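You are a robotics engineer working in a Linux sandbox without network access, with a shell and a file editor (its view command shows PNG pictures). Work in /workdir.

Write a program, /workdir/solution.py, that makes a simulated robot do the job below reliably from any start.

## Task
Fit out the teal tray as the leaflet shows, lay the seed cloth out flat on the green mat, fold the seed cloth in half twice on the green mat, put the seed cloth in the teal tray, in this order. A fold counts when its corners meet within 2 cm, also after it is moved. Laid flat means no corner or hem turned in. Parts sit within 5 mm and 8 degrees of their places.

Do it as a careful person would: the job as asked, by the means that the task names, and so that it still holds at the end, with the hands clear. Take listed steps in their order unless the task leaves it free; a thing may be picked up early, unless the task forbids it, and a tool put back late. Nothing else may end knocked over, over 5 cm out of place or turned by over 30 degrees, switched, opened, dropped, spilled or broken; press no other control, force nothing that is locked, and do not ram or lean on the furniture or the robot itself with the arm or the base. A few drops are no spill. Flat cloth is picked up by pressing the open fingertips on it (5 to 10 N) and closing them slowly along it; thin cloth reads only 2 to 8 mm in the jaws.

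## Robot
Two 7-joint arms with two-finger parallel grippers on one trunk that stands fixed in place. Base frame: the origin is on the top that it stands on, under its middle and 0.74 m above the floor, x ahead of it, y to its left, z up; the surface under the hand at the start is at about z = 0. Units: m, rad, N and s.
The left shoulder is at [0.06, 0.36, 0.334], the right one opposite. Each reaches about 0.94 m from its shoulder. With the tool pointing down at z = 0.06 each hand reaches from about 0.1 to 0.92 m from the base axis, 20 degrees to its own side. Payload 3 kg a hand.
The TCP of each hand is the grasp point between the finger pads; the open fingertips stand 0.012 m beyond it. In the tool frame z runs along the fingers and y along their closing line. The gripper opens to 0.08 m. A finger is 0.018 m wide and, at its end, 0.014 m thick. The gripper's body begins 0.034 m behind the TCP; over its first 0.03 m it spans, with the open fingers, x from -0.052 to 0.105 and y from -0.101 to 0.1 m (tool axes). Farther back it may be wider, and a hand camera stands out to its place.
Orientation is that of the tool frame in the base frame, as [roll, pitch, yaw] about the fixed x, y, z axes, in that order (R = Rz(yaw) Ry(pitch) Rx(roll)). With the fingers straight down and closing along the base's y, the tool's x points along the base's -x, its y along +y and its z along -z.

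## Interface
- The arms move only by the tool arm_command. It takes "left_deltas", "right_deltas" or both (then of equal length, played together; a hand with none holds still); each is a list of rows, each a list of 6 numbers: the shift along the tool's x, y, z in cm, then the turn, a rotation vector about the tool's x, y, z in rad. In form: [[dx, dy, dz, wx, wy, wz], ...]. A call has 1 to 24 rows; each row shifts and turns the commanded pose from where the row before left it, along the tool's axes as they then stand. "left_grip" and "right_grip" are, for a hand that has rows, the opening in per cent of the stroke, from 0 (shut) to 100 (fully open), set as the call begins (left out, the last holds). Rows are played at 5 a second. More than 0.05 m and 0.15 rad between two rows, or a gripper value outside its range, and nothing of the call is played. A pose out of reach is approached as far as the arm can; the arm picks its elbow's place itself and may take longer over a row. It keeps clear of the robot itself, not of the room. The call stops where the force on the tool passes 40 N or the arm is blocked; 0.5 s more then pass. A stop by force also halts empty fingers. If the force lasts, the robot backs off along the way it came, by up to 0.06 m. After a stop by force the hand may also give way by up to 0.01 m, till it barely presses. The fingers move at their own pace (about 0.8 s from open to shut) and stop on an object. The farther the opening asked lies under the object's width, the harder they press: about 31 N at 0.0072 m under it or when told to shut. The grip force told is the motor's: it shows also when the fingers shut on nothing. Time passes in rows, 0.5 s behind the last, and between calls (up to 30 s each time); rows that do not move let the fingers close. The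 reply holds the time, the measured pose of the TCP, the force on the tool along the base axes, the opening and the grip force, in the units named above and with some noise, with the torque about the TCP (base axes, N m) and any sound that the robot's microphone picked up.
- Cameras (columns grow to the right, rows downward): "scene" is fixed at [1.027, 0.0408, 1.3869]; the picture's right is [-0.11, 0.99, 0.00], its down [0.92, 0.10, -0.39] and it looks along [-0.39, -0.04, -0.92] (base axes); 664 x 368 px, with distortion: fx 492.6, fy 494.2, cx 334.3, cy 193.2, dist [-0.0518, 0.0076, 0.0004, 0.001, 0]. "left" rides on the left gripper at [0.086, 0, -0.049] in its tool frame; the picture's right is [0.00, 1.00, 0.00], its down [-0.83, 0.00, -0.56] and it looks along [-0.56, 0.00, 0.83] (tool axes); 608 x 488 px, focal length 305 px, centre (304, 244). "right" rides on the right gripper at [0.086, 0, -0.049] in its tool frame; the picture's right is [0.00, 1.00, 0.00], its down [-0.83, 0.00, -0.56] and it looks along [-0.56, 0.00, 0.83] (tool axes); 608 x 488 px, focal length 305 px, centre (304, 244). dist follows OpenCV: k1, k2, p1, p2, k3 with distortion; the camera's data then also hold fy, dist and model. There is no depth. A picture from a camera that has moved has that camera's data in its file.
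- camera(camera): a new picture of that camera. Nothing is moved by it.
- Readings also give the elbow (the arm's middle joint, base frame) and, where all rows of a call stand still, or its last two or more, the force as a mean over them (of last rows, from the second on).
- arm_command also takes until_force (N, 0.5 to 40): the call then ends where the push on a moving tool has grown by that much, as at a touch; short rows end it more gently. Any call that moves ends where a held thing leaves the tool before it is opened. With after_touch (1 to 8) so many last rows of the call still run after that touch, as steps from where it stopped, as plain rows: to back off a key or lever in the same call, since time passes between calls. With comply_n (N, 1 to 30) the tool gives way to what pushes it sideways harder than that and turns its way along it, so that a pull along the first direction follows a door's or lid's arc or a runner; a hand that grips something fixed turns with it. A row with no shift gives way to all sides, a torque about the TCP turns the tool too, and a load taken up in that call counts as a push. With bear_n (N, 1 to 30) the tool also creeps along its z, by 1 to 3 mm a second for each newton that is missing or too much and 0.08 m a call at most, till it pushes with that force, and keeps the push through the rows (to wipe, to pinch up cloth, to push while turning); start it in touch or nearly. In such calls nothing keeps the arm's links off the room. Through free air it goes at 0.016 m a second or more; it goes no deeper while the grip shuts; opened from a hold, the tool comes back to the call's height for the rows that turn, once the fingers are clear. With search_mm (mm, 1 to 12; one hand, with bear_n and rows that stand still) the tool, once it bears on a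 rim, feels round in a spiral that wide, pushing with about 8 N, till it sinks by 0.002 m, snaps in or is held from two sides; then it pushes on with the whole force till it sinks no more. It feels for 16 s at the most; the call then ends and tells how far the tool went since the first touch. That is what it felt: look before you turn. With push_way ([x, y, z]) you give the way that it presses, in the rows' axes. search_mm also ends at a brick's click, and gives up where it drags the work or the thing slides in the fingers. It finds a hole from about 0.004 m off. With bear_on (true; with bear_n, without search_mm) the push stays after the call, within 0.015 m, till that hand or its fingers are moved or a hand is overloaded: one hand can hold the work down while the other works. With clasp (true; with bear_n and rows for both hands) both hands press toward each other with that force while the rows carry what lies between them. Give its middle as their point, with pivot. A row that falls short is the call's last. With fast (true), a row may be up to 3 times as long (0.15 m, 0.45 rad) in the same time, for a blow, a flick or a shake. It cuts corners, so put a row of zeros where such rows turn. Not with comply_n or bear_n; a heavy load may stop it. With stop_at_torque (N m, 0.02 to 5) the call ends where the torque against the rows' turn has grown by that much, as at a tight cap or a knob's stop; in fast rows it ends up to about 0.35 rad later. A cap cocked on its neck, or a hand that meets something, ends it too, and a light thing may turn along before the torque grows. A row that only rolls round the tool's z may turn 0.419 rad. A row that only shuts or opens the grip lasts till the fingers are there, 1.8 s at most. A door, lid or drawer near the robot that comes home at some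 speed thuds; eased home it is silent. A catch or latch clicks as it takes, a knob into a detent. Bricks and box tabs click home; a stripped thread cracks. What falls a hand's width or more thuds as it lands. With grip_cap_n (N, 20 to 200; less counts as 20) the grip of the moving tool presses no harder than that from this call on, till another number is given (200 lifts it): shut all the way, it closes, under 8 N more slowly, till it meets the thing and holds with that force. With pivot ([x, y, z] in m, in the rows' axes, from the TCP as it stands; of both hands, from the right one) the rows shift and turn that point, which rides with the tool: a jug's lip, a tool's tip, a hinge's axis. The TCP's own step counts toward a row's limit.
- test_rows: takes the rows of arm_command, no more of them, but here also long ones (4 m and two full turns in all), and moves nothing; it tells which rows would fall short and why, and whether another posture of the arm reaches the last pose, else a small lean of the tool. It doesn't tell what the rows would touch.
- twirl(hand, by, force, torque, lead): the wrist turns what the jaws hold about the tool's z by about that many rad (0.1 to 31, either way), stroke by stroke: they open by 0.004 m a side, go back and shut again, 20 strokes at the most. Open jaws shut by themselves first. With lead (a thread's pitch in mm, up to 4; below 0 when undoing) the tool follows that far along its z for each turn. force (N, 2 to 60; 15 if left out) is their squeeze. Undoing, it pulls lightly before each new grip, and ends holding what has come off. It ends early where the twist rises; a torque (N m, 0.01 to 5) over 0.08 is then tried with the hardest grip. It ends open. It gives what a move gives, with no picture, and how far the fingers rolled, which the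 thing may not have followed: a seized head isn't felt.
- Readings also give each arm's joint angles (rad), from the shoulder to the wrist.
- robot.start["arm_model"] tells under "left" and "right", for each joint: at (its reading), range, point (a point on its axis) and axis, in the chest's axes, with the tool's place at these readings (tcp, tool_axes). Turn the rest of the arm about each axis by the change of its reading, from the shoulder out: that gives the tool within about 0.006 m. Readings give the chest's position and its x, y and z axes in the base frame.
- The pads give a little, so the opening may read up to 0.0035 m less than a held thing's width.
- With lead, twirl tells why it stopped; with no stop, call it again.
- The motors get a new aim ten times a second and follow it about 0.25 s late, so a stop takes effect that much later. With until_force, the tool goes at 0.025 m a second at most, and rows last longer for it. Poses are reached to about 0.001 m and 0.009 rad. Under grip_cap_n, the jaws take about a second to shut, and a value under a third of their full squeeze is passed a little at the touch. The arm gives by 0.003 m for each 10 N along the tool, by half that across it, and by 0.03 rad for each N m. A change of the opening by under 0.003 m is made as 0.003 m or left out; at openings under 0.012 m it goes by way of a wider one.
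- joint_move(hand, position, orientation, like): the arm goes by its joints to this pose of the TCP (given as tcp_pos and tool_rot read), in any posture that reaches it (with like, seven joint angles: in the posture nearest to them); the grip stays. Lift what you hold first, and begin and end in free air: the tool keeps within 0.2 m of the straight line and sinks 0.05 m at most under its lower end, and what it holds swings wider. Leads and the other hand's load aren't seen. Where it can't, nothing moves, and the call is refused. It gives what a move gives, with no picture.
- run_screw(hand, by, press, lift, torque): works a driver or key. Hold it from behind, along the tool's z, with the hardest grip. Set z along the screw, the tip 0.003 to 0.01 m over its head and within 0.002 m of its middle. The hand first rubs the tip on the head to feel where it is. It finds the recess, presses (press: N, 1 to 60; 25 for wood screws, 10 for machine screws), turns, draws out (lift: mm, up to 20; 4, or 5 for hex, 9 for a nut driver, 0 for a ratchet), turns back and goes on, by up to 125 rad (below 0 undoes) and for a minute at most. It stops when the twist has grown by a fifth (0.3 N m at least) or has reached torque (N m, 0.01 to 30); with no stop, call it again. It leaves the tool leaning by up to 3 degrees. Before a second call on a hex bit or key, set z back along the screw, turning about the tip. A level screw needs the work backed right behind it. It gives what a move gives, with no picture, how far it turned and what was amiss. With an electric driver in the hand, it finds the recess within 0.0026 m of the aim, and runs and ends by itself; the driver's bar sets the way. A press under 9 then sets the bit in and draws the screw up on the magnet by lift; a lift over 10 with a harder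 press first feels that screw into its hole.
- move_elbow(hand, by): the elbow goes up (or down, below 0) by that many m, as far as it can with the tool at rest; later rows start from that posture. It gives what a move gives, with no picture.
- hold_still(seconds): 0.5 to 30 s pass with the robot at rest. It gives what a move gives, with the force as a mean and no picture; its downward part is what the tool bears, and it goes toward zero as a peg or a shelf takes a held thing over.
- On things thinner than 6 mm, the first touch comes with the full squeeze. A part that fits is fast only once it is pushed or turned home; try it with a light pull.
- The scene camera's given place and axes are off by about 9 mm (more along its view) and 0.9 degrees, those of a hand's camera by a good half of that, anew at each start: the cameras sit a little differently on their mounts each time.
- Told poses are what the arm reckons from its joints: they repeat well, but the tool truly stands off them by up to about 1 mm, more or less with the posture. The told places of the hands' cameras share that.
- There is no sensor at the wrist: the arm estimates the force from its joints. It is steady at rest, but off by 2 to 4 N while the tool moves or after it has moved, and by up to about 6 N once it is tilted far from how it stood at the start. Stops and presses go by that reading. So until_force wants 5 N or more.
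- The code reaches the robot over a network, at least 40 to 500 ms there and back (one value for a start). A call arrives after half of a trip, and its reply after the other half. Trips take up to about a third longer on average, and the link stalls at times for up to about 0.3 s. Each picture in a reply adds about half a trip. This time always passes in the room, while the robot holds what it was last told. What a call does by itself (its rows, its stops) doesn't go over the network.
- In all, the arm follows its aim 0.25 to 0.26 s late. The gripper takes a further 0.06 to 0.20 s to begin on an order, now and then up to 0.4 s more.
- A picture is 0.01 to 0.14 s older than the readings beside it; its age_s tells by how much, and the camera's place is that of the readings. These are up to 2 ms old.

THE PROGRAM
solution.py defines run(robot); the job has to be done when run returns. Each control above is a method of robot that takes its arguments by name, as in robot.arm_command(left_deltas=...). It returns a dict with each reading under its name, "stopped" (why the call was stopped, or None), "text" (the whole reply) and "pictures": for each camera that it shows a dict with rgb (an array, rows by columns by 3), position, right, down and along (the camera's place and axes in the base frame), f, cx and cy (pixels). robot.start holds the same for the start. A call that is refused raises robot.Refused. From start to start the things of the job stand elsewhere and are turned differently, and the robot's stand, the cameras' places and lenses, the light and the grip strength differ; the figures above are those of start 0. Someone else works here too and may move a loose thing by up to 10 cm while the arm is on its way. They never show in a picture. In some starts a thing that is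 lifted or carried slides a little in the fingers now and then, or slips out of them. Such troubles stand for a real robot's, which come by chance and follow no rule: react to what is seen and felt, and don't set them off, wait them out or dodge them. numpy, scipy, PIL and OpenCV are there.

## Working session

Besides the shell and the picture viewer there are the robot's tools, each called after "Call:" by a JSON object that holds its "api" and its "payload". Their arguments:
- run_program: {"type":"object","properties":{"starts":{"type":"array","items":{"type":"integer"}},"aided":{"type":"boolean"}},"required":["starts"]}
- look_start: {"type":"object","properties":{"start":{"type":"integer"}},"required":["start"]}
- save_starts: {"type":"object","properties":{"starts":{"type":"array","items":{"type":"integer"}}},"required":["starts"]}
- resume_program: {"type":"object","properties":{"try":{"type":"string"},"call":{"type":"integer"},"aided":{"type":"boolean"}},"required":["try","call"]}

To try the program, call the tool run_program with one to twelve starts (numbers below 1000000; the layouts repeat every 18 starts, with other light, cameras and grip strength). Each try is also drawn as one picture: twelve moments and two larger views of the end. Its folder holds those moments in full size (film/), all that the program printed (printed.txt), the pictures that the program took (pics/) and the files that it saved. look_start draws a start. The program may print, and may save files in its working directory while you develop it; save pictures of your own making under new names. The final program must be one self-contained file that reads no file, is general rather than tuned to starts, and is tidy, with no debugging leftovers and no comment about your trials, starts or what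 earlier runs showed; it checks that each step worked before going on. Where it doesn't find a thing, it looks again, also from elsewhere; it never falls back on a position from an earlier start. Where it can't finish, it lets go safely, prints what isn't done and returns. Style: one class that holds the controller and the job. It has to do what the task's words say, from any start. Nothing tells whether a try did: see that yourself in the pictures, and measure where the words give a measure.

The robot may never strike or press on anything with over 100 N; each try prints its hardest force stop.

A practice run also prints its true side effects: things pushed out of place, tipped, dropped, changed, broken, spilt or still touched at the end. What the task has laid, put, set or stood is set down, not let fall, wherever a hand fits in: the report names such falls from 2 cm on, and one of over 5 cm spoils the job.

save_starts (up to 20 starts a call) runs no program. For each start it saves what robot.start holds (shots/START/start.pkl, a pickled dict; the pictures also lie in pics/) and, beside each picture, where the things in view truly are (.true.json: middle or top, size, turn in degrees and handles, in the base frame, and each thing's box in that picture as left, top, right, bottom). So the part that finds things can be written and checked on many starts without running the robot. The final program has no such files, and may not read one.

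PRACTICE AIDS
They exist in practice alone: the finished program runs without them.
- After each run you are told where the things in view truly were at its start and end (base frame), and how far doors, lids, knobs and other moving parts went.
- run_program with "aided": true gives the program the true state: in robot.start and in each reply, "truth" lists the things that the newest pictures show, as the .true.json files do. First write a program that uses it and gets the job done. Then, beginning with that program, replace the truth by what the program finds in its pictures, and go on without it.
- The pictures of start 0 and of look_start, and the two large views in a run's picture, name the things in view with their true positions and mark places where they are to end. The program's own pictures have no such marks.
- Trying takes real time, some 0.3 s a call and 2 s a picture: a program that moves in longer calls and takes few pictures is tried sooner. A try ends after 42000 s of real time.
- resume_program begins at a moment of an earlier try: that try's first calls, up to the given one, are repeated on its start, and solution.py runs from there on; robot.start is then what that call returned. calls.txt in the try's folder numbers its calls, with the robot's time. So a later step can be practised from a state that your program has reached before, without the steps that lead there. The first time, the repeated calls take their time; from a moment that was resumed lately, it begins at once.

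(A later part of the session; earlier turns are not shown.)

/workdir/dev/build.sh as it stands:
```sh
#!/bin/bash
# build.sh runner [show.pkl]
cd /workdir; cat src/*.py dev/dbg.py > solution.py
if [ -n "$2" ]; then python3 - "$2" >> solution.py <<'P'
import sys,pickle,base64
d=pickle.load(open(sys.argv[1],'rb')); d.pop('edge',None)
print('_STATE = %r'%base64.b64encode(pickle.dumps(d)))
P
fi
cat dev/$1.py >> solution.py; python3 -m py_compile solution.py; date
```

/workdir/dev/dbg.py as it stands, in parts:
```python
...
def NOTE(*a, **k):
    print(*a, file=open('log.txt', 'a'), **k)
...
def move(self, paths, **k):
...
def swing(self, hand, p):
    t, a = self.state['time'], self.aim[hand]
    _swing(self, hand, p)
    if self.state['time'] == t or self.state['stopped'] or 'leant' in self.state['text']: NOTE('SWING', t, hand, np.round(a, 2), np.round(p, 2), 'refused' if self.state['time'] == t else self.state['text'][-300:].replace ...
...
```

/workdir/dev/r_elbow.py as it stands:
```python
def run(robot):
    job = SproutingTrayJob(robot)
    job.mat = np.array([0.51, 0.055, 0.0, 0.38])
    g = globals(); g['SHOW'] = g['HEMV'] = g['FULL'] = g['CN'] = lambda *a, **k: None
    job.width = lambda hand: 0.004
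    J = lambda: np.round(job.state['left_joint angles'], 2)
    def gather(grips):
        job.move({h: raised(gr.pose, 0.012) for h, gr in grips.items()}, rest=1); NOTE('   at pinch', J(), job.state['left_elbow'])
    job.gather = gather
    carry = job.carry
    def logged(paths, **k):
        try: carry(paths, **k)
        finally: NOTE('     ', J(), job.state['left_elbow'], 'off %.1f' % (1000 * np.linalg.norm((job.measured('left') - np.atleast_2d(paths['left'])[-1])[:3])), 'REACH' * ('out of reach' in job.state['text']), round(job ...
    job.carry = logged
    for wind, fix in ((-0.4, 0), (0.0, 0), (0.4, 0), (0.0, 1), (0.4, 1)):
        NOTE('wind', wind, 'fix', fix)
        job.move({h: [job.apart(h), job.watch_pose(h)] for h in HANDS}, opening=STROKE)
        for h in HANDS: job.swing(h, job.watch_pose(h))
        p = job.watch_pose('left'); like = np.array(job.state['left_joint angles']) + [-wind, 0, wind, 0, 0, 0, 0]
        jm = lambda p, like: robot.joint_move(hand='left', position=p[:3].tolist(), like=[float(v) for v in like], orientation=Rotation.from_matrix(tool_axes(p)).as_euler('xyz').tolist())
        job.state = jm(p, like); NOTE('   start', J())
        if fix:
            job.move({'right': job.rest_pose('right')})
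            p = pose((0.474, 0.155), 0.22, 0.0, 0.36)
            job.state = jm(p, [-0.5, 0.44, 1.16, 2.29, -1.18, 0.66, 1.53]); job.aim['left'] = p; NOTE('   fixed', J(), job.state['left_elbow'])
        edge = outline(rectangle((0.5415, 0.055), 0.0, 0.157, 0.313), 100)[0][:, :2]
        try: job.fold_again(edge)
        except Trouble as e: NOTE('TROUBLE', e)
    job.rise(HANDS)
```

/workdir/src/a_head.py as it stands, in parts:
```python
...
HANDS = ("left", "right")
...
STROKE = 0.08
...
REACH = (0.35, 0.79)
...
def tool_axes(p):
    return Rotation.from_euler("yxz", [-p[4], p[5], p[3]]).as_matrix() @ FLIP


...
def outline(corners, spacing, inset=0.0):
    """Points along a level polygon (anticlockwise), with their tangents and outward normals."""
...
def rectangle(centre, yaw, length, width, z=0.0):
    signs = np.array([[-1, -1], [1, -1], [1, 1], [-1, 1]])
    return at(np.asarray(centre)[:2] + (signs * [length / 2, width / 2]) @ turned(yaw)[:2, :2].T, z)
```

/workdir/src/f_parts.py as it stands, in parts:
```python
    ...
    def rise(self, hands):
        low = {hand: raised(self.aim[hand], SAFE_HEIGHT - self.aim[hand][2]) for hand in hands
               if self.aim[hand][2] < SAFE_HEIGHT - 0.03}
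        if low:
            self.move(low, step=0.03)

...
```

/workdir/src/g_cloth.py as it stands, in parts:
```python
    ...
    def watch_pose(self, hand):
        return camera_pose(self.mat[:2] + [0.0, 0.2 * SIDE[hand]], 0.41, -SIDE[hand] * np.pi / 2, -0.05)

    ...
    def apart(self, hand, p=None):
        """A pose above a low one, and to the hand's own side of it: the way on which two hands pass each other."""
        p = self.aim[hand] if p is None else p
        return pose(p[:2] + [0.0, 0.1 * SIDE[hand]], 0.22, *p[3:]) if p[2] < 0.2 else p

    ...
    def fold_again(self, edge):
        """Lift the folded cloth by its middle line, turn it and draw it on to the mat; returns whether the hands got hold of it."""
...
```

```bash
cd /workdir && grep -vE "ELBOW|lifted|laid|SHORT right" runs/149_start17/log.txt | sed -E 's/ +/ /g' | cut -c1-130
```

```text
wind -0.4 fix 0
 start [ 0.78 -0.2 -0.35 2.21 -0.13 1.14 -1.08]
 at pinch [ 0.64 0.5 -0.1 2.31 -1.36 0.15 1.9 ] [0.2438, 0.2329, 0.572]
 [ 1.38 0.56 -0.83 2.37 -1.32 -0.08 2.05] [0.1592, 0.1602, 0.573] off 0.7 16.4
 [ 0.85 0.17 -0.21 2.37 -0.58 0.35 1.17] [0.1611, 0.2719, 0.6321] off 1.1 41.7
 J [ 0.85 0.17 -0.21 2.37 -0.58 0.35 1.17] [ 0.6 0.75 -0.05 1.33 0.2 1.33 -2.66]
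 [-0.17 0.41 0.54 2.04 0.26 0.64 -1.45] [0.2561, 0.3509, 0.5951] off 1.4 46.1
 [-0.03 0.87 0.4 1.58 0.05 0.37 -1.49] [0.352, 0.337, 0.4791] off 1.0 49.6
 [-0.18 0.65 0.57 2.4 0.03 -0.08 -1.38] [0.3109, 0.361, 0.543] off 0.9 54.0
wind 0.0 fix 0
 start [ 0.4 -0.18 0.01 2.21 -0.05 1.14 -1.14]
 at pinch [ 0.21 0.53 0.34 2.29 -1.54 0.33 1.96] [0.2759, 0.2861, 0.5679]
 [-0.32 0.62 0.92 2.36 -1.8 0.68 2.06] [0.2928, 0.3689, 0.5632] off 0.8 75.4
 100.5 SHORT left [0.506 0.027 0.183 0. 0.38 0. ] off 20 [-0.52 0.46 1.17 2.34 -1.24 0.65 1.58] [0.243, 0.3779, 0.604] || left han
 [-0.52 0.46 1.17 2.34 -1.24 0.65 1.58] [0.243, 0.3779, 0.604] off 20.3 REACH 100.5
TROUBLE a hand could not get to its place
wind 0.4 fix 0
 start [ 0.04 -0.2 0.35 2.21 0.02 1.14 -1.2 ]
 at pinch [-0.18 0.66 0.74 2.3 -1.66 0.56 1.93] [0.308, 0.3501, 0.5461]
 [-0.29 0.59 0.88 2.36 -1.8 0.65 2.07] [0.2889, 0.3609, 0.567] off 0.5 121.8
 141.2 SHORT left [0.506 0.027 0.183 0. 0.38 0. ] off 8 [-0.49 0.42 1.14 2.32 -1.18 0.63 1.54] [0.237, 0.3692, 0.6079] || left han
 [-0.49 0.42 1.14 2.32 -1.18 0.63 1.54] [0.237, 0.3692, 0.6079] off 8.2 REACH 141.2
 J [-0.49 0.42 1.14 2.32 -1.18 0.63 1.54] [ 0.82 0.78 -0.36 1.32 0.41 1.37 -2.76]
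 [-0.85 1.11 1.36 1.98 -0.96 0.9 -0.68] [0.3117, 0.5261, 0.4581] off 0.4 145.7
 [-0.54 1.33 1.13 1.49 -1.19 0.69 -0.85] [0.3679, 0.4591, 0.3761] off 1.3 149.1
 [-0.76 1.08 0.97 2.23 -1.55 0.41 -0.26] [0.325, 0.519, 0.44] off 0.9 153.5
wind 0.0 fix 1
 start [ 0.41 -0.19 0. 2.21 -0.05 1.13 -1.13]
 fixed [ 0.13 -0.18 0.34 2.7 -0.34 0.3 0.78] [0.0777, 0.3299, 0.6591]
 at pinch [ 0.26 0.52 0.29 2.29 -1.51 0.3 1.94] [0.2722, 0.28, 0.569]
 [-0.32 0.62 0.92 2.36 -1.82 0.68 2.07] [0.2931, 0.3689, 0.563] off 0.7 178.1
 [-0.53 0.45 1.19 2.31 -1.21 0.66 1.56] [0.2419, 0.3778, 0.6051] off 7.6 REACH 197.4
 J [-0.53 0.45 1.19 2.31 -1.21 0.66 1.56] [ 0.78 0.77 -0.32 1.32 0.38 1.36 -2.75]
 [-0.86 1.13 1.37 1.98 -0.98 0.92 -0.67] [0.3131, 0.5279, 0.453] off 1.2 201.9
 [-0.54 1.33 1.13 1.48 -1.19 0.7 -0.85] [0.3689, 0.4582, 0.376] off 1.7 205.3
 [-0.78 1.1 0.98 2.23 -1.57 0.44 -0.26] [0.3239, 0.523, 0.4351] off 1.2 209.8
wind 0.4 fix 1
 start [ 0.07 -0.2 0.33 2.21 0.02 1.13 -1.19]
 fixed [ 0.05 -0.18 0.42 2.7 -0.3 0.3 0.75] [0.0749, 0.326, 0.6579]
 at pinch [ 0.26 0.52 0.29 2.29 -1.51 0.31 1.94] [0.2721, 0.279, 0.569]
 [-0.32 0.62 0.92 2.36 -1.81 0.68 2.06] [0.2929, 0.369, 0.5632] off 0.2 236.6
 [-0.52 0.46 1.19 2.3 -1.19 0.68 1.53] [0.2429, 0.3771, 0.604] off 0.9 256.3
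 J [-0.52 0.46 1.19 2.3 -1.19 0.68 1.53] [ 0.7 0.76 -0.2 1.33 0.3 1.34 -2.71]
 [-0.86 1.13 1.36 1.98 -0.97 0.91 -0.68] [0.3132, 0.5291, 0.4531] off 0.7 260.7
 [-0.55 1.34 1.14 1.49 -1.21 0.7 -0.84] [0.368, 0.4611, 0.3731] off 0.7 264.2
 [-0.78 1.12 0.99 2.23 -1.57 0.45 -0.26] [0.3242, 0.5259, 0.4331] off 1.0 268.7
```

```bash
cd /workdir && grep -m1 "SHORT left" runs/149_start17/log.txt | cut -c130-400; python3 - <<'E'
p='dev/r_elbow.py'; s=open(p).read()
a=s.index("    for wind, fix in")
s=s[:a]+'''    tray = [t for t in robot.start['truth'] if t['name'] == 'green mat'][0]
    job.mat[1] = tray['top'][1]
    k = int(robot.start['pictures']['scene']['f'] * 10) % 2
    for wind, dx, dy, line in ((-0.25, 0, 0, 0), (-0.55, 0, 0, 0), (-0.4, 0, 0, 0), (-0.4, -0.008, 0.008, 0.04), (-0.4, 0.008, -0.008, -0.04), (-0.4, 0.0, 0.0, 0.12), (-0.4, 0.0, 0.0, -0.12), (-0.55, -0.008, 0.008, 0.04), (-0.55, 0.0, 0.0, 0.12), (-0.7, 0, 0, 0)):
        NOTE('wind', job.mat[1], wind, dx, dy, line)
        job.move({h: [job.apart(h), job.watch_pose(h)] for h in HANDS}, opening=STROKE)
        for h in HANDS: job.swing(h, job.watch_pose(h))
        p = job.watch_pose('left'); like = np.array(job.state['left_joint angles']) + [-wind, 0, wind, 0, 0, 0, 0]
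        jm = lambda p, like: robot.joint_move(hand='left', position=p[:3].tolist(), like=[float(v) for v in like], orientation=Rotation.from_matrix(tool_axes(p)).as_euler('xyz').tolist())
        job.state = jm(p, like); NOTE('   start', J())
        edge = outline(rectangle((0.5415 + dx, job.mat[1] + dy), line, 0.157, 0.313), 100)[0][:, :2]
        try: job.fold_again(edge)
        except Trouble as e: NOTE('TROUBLE', e)
    job.rise(HANDS)
'''
open(p,'w').write(s)
E
dev/build.sh r_elbow
cat > dev/elb.py <<'E'
import sys,re
for f in sys.argv[1:]:
    for blk in open(f'/workdir/runs/{f}/log.txt').read().split('wind ')[1:]:
        L=blk.split('\n'); out=[]
        for l in L[1:]:
            m=re.match(r'\s+\[([^\]]*)\] \[([^\]]*)\] off ([\d.]+) (REACH)?',l)
            if m: j=[float(v) for v in m[1].split()]; out.append('%.1f,%.1f,%.1f%s'%(j[0],j[1],j[5],(' R%s'%m[3]) if m[4] else ''))
        print(L[0],'|',' | '.join(out),*[re.sub(' +',' ',l)[:90] for l in L if re.search('TROUBLE|LEANT|blocked',l)])
E
```

```text
  || left hand out of reach, approached as far as the arm can: row 12 (row 12: the arm would meet the other arm; short by 0.007 m and 0.0 rad) left joints allow a turn about the tool's z of: [5.236, -0.524] right joints allow a turn about the tool's z of: [0.524, -1.047]
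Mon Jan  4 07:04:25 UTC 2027
```

Call:
{"api": "run_program", "payload": {"starts": [17,0,5], "aided": true}}

```text
start 17: the program ran to its end; ended at 494 s after 221 calls; force stops 0; side effects: none; picture: runs/150_start17/film.png
truly, at the start (base frame, m): teal tray middle [0.522, 0.37, 0.016], turned 86.0 degrees; bamboo lath middle [0.461, -0.39, 0.012], turned -86.0 degrees; bamboo lath middle [0.539, -0.297, 0.022], turned 95.0 degrees; bamboo lath middle [0.535, -0.243, 0.022], turned 95.0 degrees; bamboo lath middle [0.529, -0.156, 0.006], turned -85.0 degrees; white seed label middle [0.366, -0.255, 0.049], turned 95.0 degrees; seed cloth middle [0.513, 0.03, 0.025], its own corners [[0.621, 0.017, 0.031], [0.548, 0.04, 0.001], [0.424, 0.037, 0.001], [0.541, 0.002, 0.033]], 15% lying open; green mat top [0.51, 0.055, 0.0], turned 90.0 degrees; teal tray top [0.529, 0.37, 0.016], turned 86.0 degrees; parts board middle [0.507, -0.273, 0.014], turned 95.0 degrees; leaflet middle [0.189, 0.063, 0.133], turned 84.0 degrees
truly, at the end (base frame, m): teal tray middle [0.522, 0.37, 0.016], turned 86.0 degrees; bamboo lath middle [0.461, -0.39, 0.012], turned -86.0 degrees; bamboo lath middle [0.539, -0.297, 0.022], turned 95.0 degrees; bamboo lath middle [0.535, -0.243, 0.022], turned 95.0 degrees; bamboo lath middle [0.529, -0.156, 0.006], turned -85.0 degrees; seed cloth middle [0.665, -0.017, -0.004], its own corners [[0.612, 0.077, 0.004], [0.761, -0.006, -0.062], [0.735, 0.035, -0.103], [0.705, -0.033, 0.012]], 33% lying open; green mat top [0.51, 0.055, 0.0], turned 90.0 degrees; teal tray top [0.529, 0.37, 0.016], turned 86.0 degrees; parts board middle [0.507, -0.273, 0.014], turned 95.0 degrees; leaflet middle [0.189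, 0.06, 0.133], turned 84.0 degrees

start 0: the program ran to its end; ended at 521 s after 241 calls; force stops 0; side effects: none; picture: runs/150_start0/film.png
truly, at the start (base frame, m): teal tray middle [0.513, 0.325, 0.016], turned 94.0 degrees; bamboo lath middle [0.463, -0.451, 0.012], turned 130.0 degrees; bamboo lath middle [0.539, -0.345, 0.022], turned 89.0 degrees; bamboo lath middle [0.54, -0.291, 0.022], turned 89.0 degrees; bamboo lath middle [0.484, -0.207, 0.01], turned -92.0 degrees; seed cloth middle [0.461, -0.041, 0.025], its own corners [[0.562, -0.03, 0.008], [0.491, -0.025, 0.001], [0.372, -0.034, 0.001], [0.482, -0.079, 0.03]], 14% lying open; green mat top [0.51, 0.005, 0.0], turned 90.0 degrees; teal tray top [0.519, 0.325, 0.016], turned 94.0 degrees; parts board middle [0.51, -0.318, 0.014], turned 89.0 degrees; leaflet middle [0.202, 0.034, 0.133], turned 77.0 degrees
truly, at the end (base frame, m): teal tray middle [0.513, 0.325, 0.016], turned 94.0 degrees; bamboo lath middle [0.463, -0.451, 0.012], turned 130.0 degrees; bamboo lath middle [0.539, -0.345, 0.022], turned 89.0 degrees; bamboo lath middle [0.54, -0.291, 0.022], turned 89.0 degrees; bamboo lath middle [0.484, -0.207, 0.01], turned -92.0 degrees; white seed label middle [0.371, -0.285, 0.049], turned 89.0 degrees; seed cloth middle [0.454, -0.036, 0.016], its own corners [[0.563, -0.028, 0.009], [0.49, -0.022, 0.001], [0.353, -0.038, 0.001], [0.479, -0.069, 0.042]], 18% lying open; green mat top [0.51, 0.005, 0.0], turned 90.0 degrees; teal tray top [0.519, 0.325, 0.016], turned 94.0 degrees; parts board middle [0.51, -0.318, 0.014], turned 89.0 degrees; leaflet middle [0.202, 0.034, 0.133], turned 77.0 degrees

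start 5: the program ran to its end; ended at 497 s after 241 calls; force stops 0; side effects: none; picture: runs/150_start5/film.png
truly, at the start (base frame, m): teal tray middle [0.509, 0.225, 0.016], turned 83.0 degrees; bamboo lath middle [0.424, -0.535, 0.011], turned 61.0 degrees; bamboo lath middle [0.519, -0.441, 0.022], turned 84.0 degrees; bamboo lath middle [0.525, -0.387, 0.022], turned 84.0 degrees; bamboo lath middle [0.422, -0.312, 0.019], turned -98.0 degrees; white seed label middle [0.357, -0.366, 0.049], turned 84.0 degrees; seed cloth middle [0.474, -0.092, 0.021], its own corners [[0.575, -0.084, 0.012], [0.502, -0.07, 0.001], [0.387, -0.08, 0.001], [0.489, -0.13, 0.001]], 17% lying open; green mat top [0.51, -0.095, 0.0], turned 90.0 degrees; teal tray top [0.515, 0.224, 0.016], turned 83.0 degrees; parts board middle [0.492, -0.411, 0.014], turned 84.0 degrees
truly, at the end (base frame, m): teal tray middle [0.509, 0.225, 0.016], turned 83.0 degrees; bamboo lath middle [0.424, -0.535, 0.011], turned 61.0 degrees; bamboo lath middle [0.519, -0.441, 0.022], turned 84.0 degrees; bamboo lath middle [0.525, -0.387, 0.022], turned 84.0 degrees; bamboo lath middle [0.422, -0.312, 0.019], turned -98.0 degrees; seed cloth middle [0.476, -0.097, 0.014], its own corners [[0.578, -0.077, 0.014], [0.505, -0.07, 0.001], [0.383, -0.09, 0.001], [0.478, -0.138, 0.001]], 18% lying open; green mat top [0.51, -0.095, 0.0], turned 90.0 degrees; teal tray top [0.515, 0.224, 0.016], turned 83.0 degrees; parts board middle [0.492, -0.411, 0.014], turned 84.0 degrees; leaflet middle [0.183, -0.076, 0.133], turned 94.0 degrees
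```

```bash
cd /workdir && python3 dev/elb.py 150_start17 150_start0 150_start5
```

```text
0.055 -0.25 0 0 0 | 1.4,0.6,-0.1 | 0.8,0.2,0.3 | -0.2,0.4,0.6 | -0.0,0.9,0.4 | -0.2,0.7,-0.1
0.055 -0.55 0 0 0 | 1.4,0.6,-0.1 | 1.9,0.5,0.3 R9.0 | -0.0,0.4,0.6 | -0.1,0.9,0.4 | -0.2,0.7,-0.1
0.055 -0.4 0 0 0 | 1.4,0.6,-0.1 | 1.9,0.5,0.3 R21.9 TROUBLE a hand could not get to its place
0.055 -0.4 -0.008 0.008 0.04 | 1.4,0.6,-0.1 | 1.8,0.3,0.2 R35.8 LEANT 158.2 {'left': [0.51, 0.17, 0.36, -1.57, -0.05, 0.0], 'right': [0.51, -0.06, 0.36, 1 TROUBLE a hand could not get to its place
0.055 -0.4 0.008 -0.008 -0.04 | 1.3,0.6,-0.1 | 0.8,0.2,0.3 R15.4 | -0.3,0.4,0.6 | -0.1,0.9,0.4 | -0.2,0.7,-0.1
0.055 -0.4 0.0 0.0 0.12 | 1.2,0.5,0.1 | 1.8,0.4,0.2 R45.3 TROUBLE a hand could not get to its place
0.055 -0.4 0.0 0.0 -0.12 | -0.1,0.5,0.4 | -0.2,0.2,0.4 | -0.8,1.0,0.8 | -0.5,1.2,0.6 | -0.6,0.9,0.2
0.055 -0.55 -0.008 0.008 0.04 | 1.4,0.6,-0.1 | 0.9,0.2,0.3 R7.9 | -0.1,0.4,0.6 | -0.1,0.9,0.4 | -0.2,0.7,-0.1
0.055 -0.55 0.0 0.0 0.12 | 1.2,0.5,0.1 | 0.9,0.2,0.3 R32.6 TROUBLE a hand could not get to its place
0.055 -0.7 0 0 0 | 1.4,0.6,-0.1 | 0.9,0.2,0.3 | -0.1,0.4,0.6 | -0.0,0.9,0.4 | -0.2,0.7,-0.1
0.005 -0.25 0 0 0 | 0.7,0.4,0.3 | 0.5,0.2,0.4 | -0.5,0.7,0.6 | -0.2,1.0,0.4 | -0.1,0.7,-0.0
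0.005 -0.55 0 0 0 | 1.1,0.5,0.1 | 0.8,0.2,0.4 | -0.3,0.5,0.6 | -0.0,0.9,0.4 | -0.0,0.7,-0.1
0.005 -0.4 0 0 0 | 0.9,0.5,0.2 | 0.6,0.2,0.4 | -0.4,0.6,0.6 | -0.1,1.0,0.4 | -0.1,0.7,-0.1
0.005 -0.4 -0.008 0.008 0.04 | 0.9,0.4,0.2 | 0.7,0.2,0.4 | -0.3,0.6,0.6 | -0.1,1.0,0.4 | -0.1,0.7,-0.1
0.005 -0.4 0.008 -0.008 -0.04 | 1.1,0.5,0.1 | 0.7,0.2,0.4 | -0.3,0.6,0.6 | -0.1,1.0,0.4 | -0.1,0.7,-0.1
0.005 -0.4 0.0 0.0 0.12 | 0.8,0.5,0.3 | 0.6,0.2,0.5 | -0.4,0.6,0.6 | -0.1,1.0,0.4 | -0.1,0.7,-0.1
0.005 -0.4 0.0 0.0 -0.12 | 1.0,0.5,0.1 | 0.6,0.2,0.3 | -0.3,0.6,0.6 | -0.1,1.0,0.4 | -0.1,0.7,-0.1
0.005 -0.55 -0.008 0.008 0.04 | 1.0,0.5,0.2 | 0.7,0.2,0.4 | -0.3,0.5,0.6 | -0.1,1.0,0.4 | -0.1,0.7,-0.1
0.005 -0.55 0.0 0.0 0.12 | 1.0,0.5,0.3 | 0.7,0.2,0.5 | -0.3,0.6,0.6 | -0.1,1.0,0.4 | -0.1,0.7,-0.1
0.005 -0.7 0 0 0 | 1.3,0.5,0.1 | 0.9,0.2,0.4 | -0.2,0.5,0.6 | 0.0,0.9,0.4 | -0.0,0.7,-0.1
-0.095 -0.25 0 0 0 | 0.9,0.6,0.4 | 0.6,0.3,0.5 | -0.2,0.8,0.7 | 0.0,1.1,0.5 | 0.1,0.8,0.0
-0.095 -0.55 0 0 0 | 1.3,0.6,0.2 | 1.0,0.3,0.4 | 0.0,0.6,0.6 | 0.2,1.1,0.5 | 0.2,0.7,-0.0
-0.095 -0.4 0 0 0 | 1.2,0.6,0.2 | 0.9,0.3,0.4 | -0.0,0.6,0.6 | 0.2,1.1,0.5 | 0.2,0.8,-0.0
-0.095 -0.4 -0.008 0.008 0.04 | 1.3,0.6,0.2 | 1.0,0.3,0.4 | -0.0,0.6,0.6 | 0.2,1.1,0.5 | 0.2,0.7,-0.0
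-0.095 -0.4 0.008 -0.008 -0.04 | 1.3,0.7,0.2 | 1.0,0.3,0.4 | 0.1,0.6,0.6 | 0.2,1.1,0.5 | 0.2,0.7,-0.0
-0.095 -0.4 0.0 0.0 0.12 | 1.4,0.6,0.3 | 1.1,0.3,0.5 | 0.1,0.6,0.6 | 0.2,1.1,0.5 | 0.3,0.7,-0.0
-0.095 -0.4 0.0 0.0 -0.12 | 1.4,0.7,0.1 | 1.1,0.3,0.3 | 0.1,0.6,0.6 | 0.2,1.0,0.5 | 0.3,0.7,-0.0
-0.095 -0.55 -0.008 0.008 0.04 | 1.0,0.6,0.3 | 0.8,0.3,0.5 | -0.1,0.7,0.6 | 0.1,1.1,0.5 | 0.2,0.8,0.0
-0.095 -0.55 0.0 0.0 0.12 | 1.1,0.6,0.4 | 0.8,0.3,0.5 | -0.1,0.7,0.6 | 0.1,1.1,0.5 | 0.2,0.8,-0.0
-0.095 -0.7 0 0 0 | 1.5,0.7,0.1 | 1.2,0.3,0.4 | 0.2,0.6,0.6 | 0.3,1.0,0.5 | 0.3,0.7,-0.0
```

```bash
cd /workdir && ls && ls src dev dev/old && wc -l src/*.py && cat dev/final.py && cat dev/build.sh && cat dev/r_elbow.py && cat dev/elb.py
```

```text
__pycache__
dev
pics
runs
shots
solution.py
src
start0
v
dev:
a1.py
a1_run.py
a2.py
base.py
brief.sh
build.sh
cal006.pkl
callof.py
dbg.py
ed.py
elb.py
final.py
flap.py
fold2.py
g2.py
last.sh
mk.sh
mkset.py
mkstate.py
mont.py
old
pt.py
pv.py
r_all.py
r_cloth.py
r_cloth2.py
r_crowd.py
r_drop.py
r_elbow.py
r_flat.py
r_hem.py
r_hem2.py
r_parts.py
r_pinch.py
r_twice.py
see.sh
shows.sh
st.py
stow.py
sum.sh
sv.sh
t_as.py
t_att.py
t_cal.py
t_cl.py
t_crowd.py
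t_cut.py
t_edge.py
t_f1.py
t_f2.py
t_f3.py
t_find.py
t_flatpics.py
t_force.py
t_g.py
t_gap.py
t_hand.py
t_label.py
t_m.py
t_maps.py
t_off.py
t_pair.py
t_parts.py
t_pass.py
t_pk.py
t_pk2.py
t_pk3.py
t_push.py
t_r.py
t_rest.py
t_rid.py
t_roll.py
t_rounds.py
t_same.py
t_shear.py
t_shear2.py
t_size.py
t_sp.py
t_stage.py
t_stow.py
t_sw.py
t_v.py
tools.py

dev/old:
e1.py
e2.py
e3.py
e4.py
final_139.py
final_148.py
fold2_arch.py
g2_089.py
g2_092.py
g2_094.py
g2_104.py
g2_gather.py
src_041
src_050
src_051
src_052
src_054
src_061
src_074
src_075
src_104
src_108
src_125
src_129
src_140
src_145
src_148
stow_s2.py
x1.py
x2.py
x3.py
x4.py
x5.py
x6.py
x7.py
x8.py
x9.py
y1.py
z1.py
z2.py
z3.py
z4.py
z5.py
z6.py
z_lib.py

src:
a_head.py
b_vision.py
c_parts_vision.py
d_cloth_vision.py
e_class.py
f_parts.py
g_cloth.py
h_job.py
   197 src/a_head.py
   161 src/b_vision.py
   219 src/c_parts_vision.py
   234 src/d_cloth_vision.py
   254 src/e_class.py
   528 src/f_parts.py
   515 src/g_cloth.py
    51 src/h_job.py
  2159 total
"""Build the tidy solution.py from src/ (or to the path given)."""
import ast, glob, sys, re
src = ''.join(open(f).read() for f in sorted(glob.glob('/workdir/src/*.py')))
DEBUG = {'LOG', 'NOTE', 'SHOW', 'SNAP', 'CN', 'HEMV', 'FULL', 'PARTS', 'TRAYERR', 'TRUE', 'KEEP'}
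tree = ast.parse(src); drop, keep = set(), set()
for node in ast.walk(tree):
    if isinstance(node, ast.stmt) and not hasattr(node, 'body'):
        dbg = isinstance(node, ast.Expr) and isinstance(node.value, ast.Call) and getattr(node.value.func, 'id', '') in DEBUG
        dbg = dbg or (isinstance(node, ast.Assign) and getattr(node.targets[0], 'attr', '').startswith('_'))
        (drop if dbg else keep).update(range(node.lineno, node.end_lineno + 1))
assert not drop & keep, [src.split('\n')[k - 1] for k in drop & keep]
out = '\n'.join(l.rstrip() for k, l in enumerate(src.split('\n'), 1) if k not in drop)
out = re.sub(r'\n{4,}', '\n\n\n', out); out = re.sub(r'\n{3,}(?=    )', '\n\n', out).rstrip('\n') + '\n'
tree = ast.parse(out)
names = [n.id for n in ast.walk(tree) if isinstance(n, ast.Name) and isinstance(n.ctx, ast.Load)] + [n.attr for n in ast.walk(tree) if isinstance(n, ast.Attribute) and isinstance(n.ctx, ast.Load)]
import builtins
defined = set(dir(builtins))
for n in ast.walk(tree):
    if isinstance(n, (ast.FunctionDef, ast.ClassDef)):
        defined.add(n.name)
        if n.name not in names and n.name not in ('run', '__init__'): print('unused def', n.name)
    if isinstance(n, ast.alias):
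        defined.add(n.asname or n.name)
        if (n.asname or n.name) not in names: print('unused import', n.name)
    if isinstance(n, ast.FunctionDef):
        loads = {m.id for m in ast.walk(n) if isinstance(m, ast.Name) and isinstance(m.ctx, ast.Load)}
        stores = {m.id for m in ast.walk(n) if isinstance(m, ast.Name) and isinstance(m.ctx, ast.Store)} | {a.arg for a in n.args.args}
        if stores - loads - {'_'}: print('unused local', n.name, stores - loads - {'_'})
for n in tree.body:
    if isinstance(n, ast.Assign):
        defined.add(n.targets[0].id)
        if n.targets[0].id not in names: print('unused const', n.targets[0].id)
tops = [n for n in tree.body if isinstance(n, ast.FunctionDef)] + [m for n in tree.body if isinstance(n, ast.ClassDef) for m in n.body if isinstance(m, ast.FunctionDef)]
for n in tops:
    local = {m.id for m in ast.walk(n) if isinstance(m, ast.Name) and isinstance(m.ctx, ast.Store)} | {m.arg for m in ast.walk(n) if isinstance(m, ast.arg)} | {m.name for m in ast.walk(n) if isinstance(m, (ast.FunctionDef, ast.ExceptHandler))}
    bad = {m.id for m in ast.walk(n) if isinstance(m, ast.Name) and isinstance(m.ctx, ast.Load)} - local - defined
    if bad: print('UNDEFINED', n.name, bad)
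attrs = {m.attr for m in ast.walk(tree) if isinstance(m, ast.Attribute) and getattr(m.value, 'id', '') == 'self'}
stored = {m.attr for m in ast.walk(tree) if isinstance(m, ast.Attribute) and isinstance(m.ctx, ast.Store)}
if attrs - stored - defined: print('UNDEFINED attr', attrs - stored - defined)
open(sys.argv[1] if len(sys.argv) > 1 else '/workdir/solution.py', 'w').write(out)
print(out.count('\n'), 'lines; longest', max(map(len, out.split('\n'))))
#!/bin/bash
# build.sh runner [show.pkl]
cd /workdir; cat src/*.py dev/dbg.py > solution.py
if [ -n "$2" ]; then python3 - "$2" >> solution.py <<'P'
import sys,pickle,base64
d=pickle.load(open(sys.argv[1],'rb')); d.pop('edge',None)
print('_STATE = %r'%base64.b64encode(pickle.dumps(d)))
P
fi
cat dev/$1.py >> solution.py; python3 -m py_compile solution.py; date

def run(robot):
    job = SproutingTrayJob(robot)
    job.mat = np.array([0.51, 0.055, 0.0, 0.38])
    g = globals(); g['SHOW'] = g['HEMV'] = g['FULL'] = g['CN'] = lambda *a, **k: None
    job.width = lambda hand: 0.004
    J = lambda: np.round(job.state['left_joint angles'], 2)
    def gather(grips):
        job.move({h: raised(gr.pose, 0.012) for h, gr in grips.items()}, rest=1); NOTE('   at pinch', J(), job.state['left_elbow'])
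    job.gather = gather
    carry = job.carry
    def logged(paths, **k):
        try: carry(paths, **k)
        finally: NOTE('     ', J(), job.state['left_elbow'], 'off %.1f' % (1000 * np.linalg.norm((job.measured('left') - np.atleast_2d(paths['left'])[-1])[:3])), 'REACH' * ('out of reach' in job.state['text']), round(job.state['time'], 1))
    job.carry = logged
    tray = [t for t in robot.start['truth'] if t['name'] == 'green mat'][0]
    job.mat[1] = tray['top'][1]
    k = int(robot.start['pictures']['scene']['f'] * 10) % 2
    for wind, dx, dy, line in ((-0.25, 0, 0, 0), (-0.55, 0, 0, 0), (-0.4, 0, 0, 0), (-0.4, -0.008, 0.008, 0.04), (-0.4, 0.008, -0.008, -0.04), (-0.4, 0.0, 0.0, 0.12), (-0.4, 0.0, 0.0, -0.12), (-0.55, -0.008, 0.008, 0.04), (-0.55, 0.0, 0.0, 0.12), (-0.7, 0, 0, 0)):
        NOTE('wind', job.mat[1], wind, dx, dy, line)
        job.move({h: [job.apart(h), job.watch_pose(h)] for h in HANDS}, opening=STROKE)
        for h in HANDS: job.swing(h, job.watch_pose(h))
        p = job.watch_pose('left'); like = np.array(job.state['left_joint angles']) + [-wind, 0, wind, 0, 0, 0, 0]
        jm = lambda p, like: robot.joint_move(hand='left', position=p[:3].tolist(), like=[float(v) for v in like], orientation=Rotation.from_matrix(tool_axes(p)).as_euler('xyz').tolist())
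        job.state = jm(p, like); NOTE('   start', J())
        edge = outline(rectangle((0.5415 + dx, job.mat[1] + dy), line, 0.157, 0.313), 100)[0][:, :2]
        try: job.fold_again(edge)
        except Trouble as e: NOTE('TROUBLE', e)
    job.rise(HANDS)
import sys,re
for f in sys.argv[1:]:
    for blk in open(f'/workdir/runs/{f}/log.txt').read().split('wind ')[1:]:
        L=blk.split('\n'); out=[]
        for l in L[1:]:
            m=re.match(r'\s+\[([^\]]*)\] \[([^\]]*)\] off ([\d.]+) (REACH)?',l)
            if m: j=[float(v) for v in m[1].split()]; out.append('%.1f,%.1f,%.1f%s'%(j[0],j[1],j[5],(' R%s'%m[3]) if m[4] else ''))
        print(L[0],'|',' | '.join(out),*[re.sub(' +',' ',l)[:90] for l in L if re.search('TROUBLE|LEANT|blocked',l)])
```

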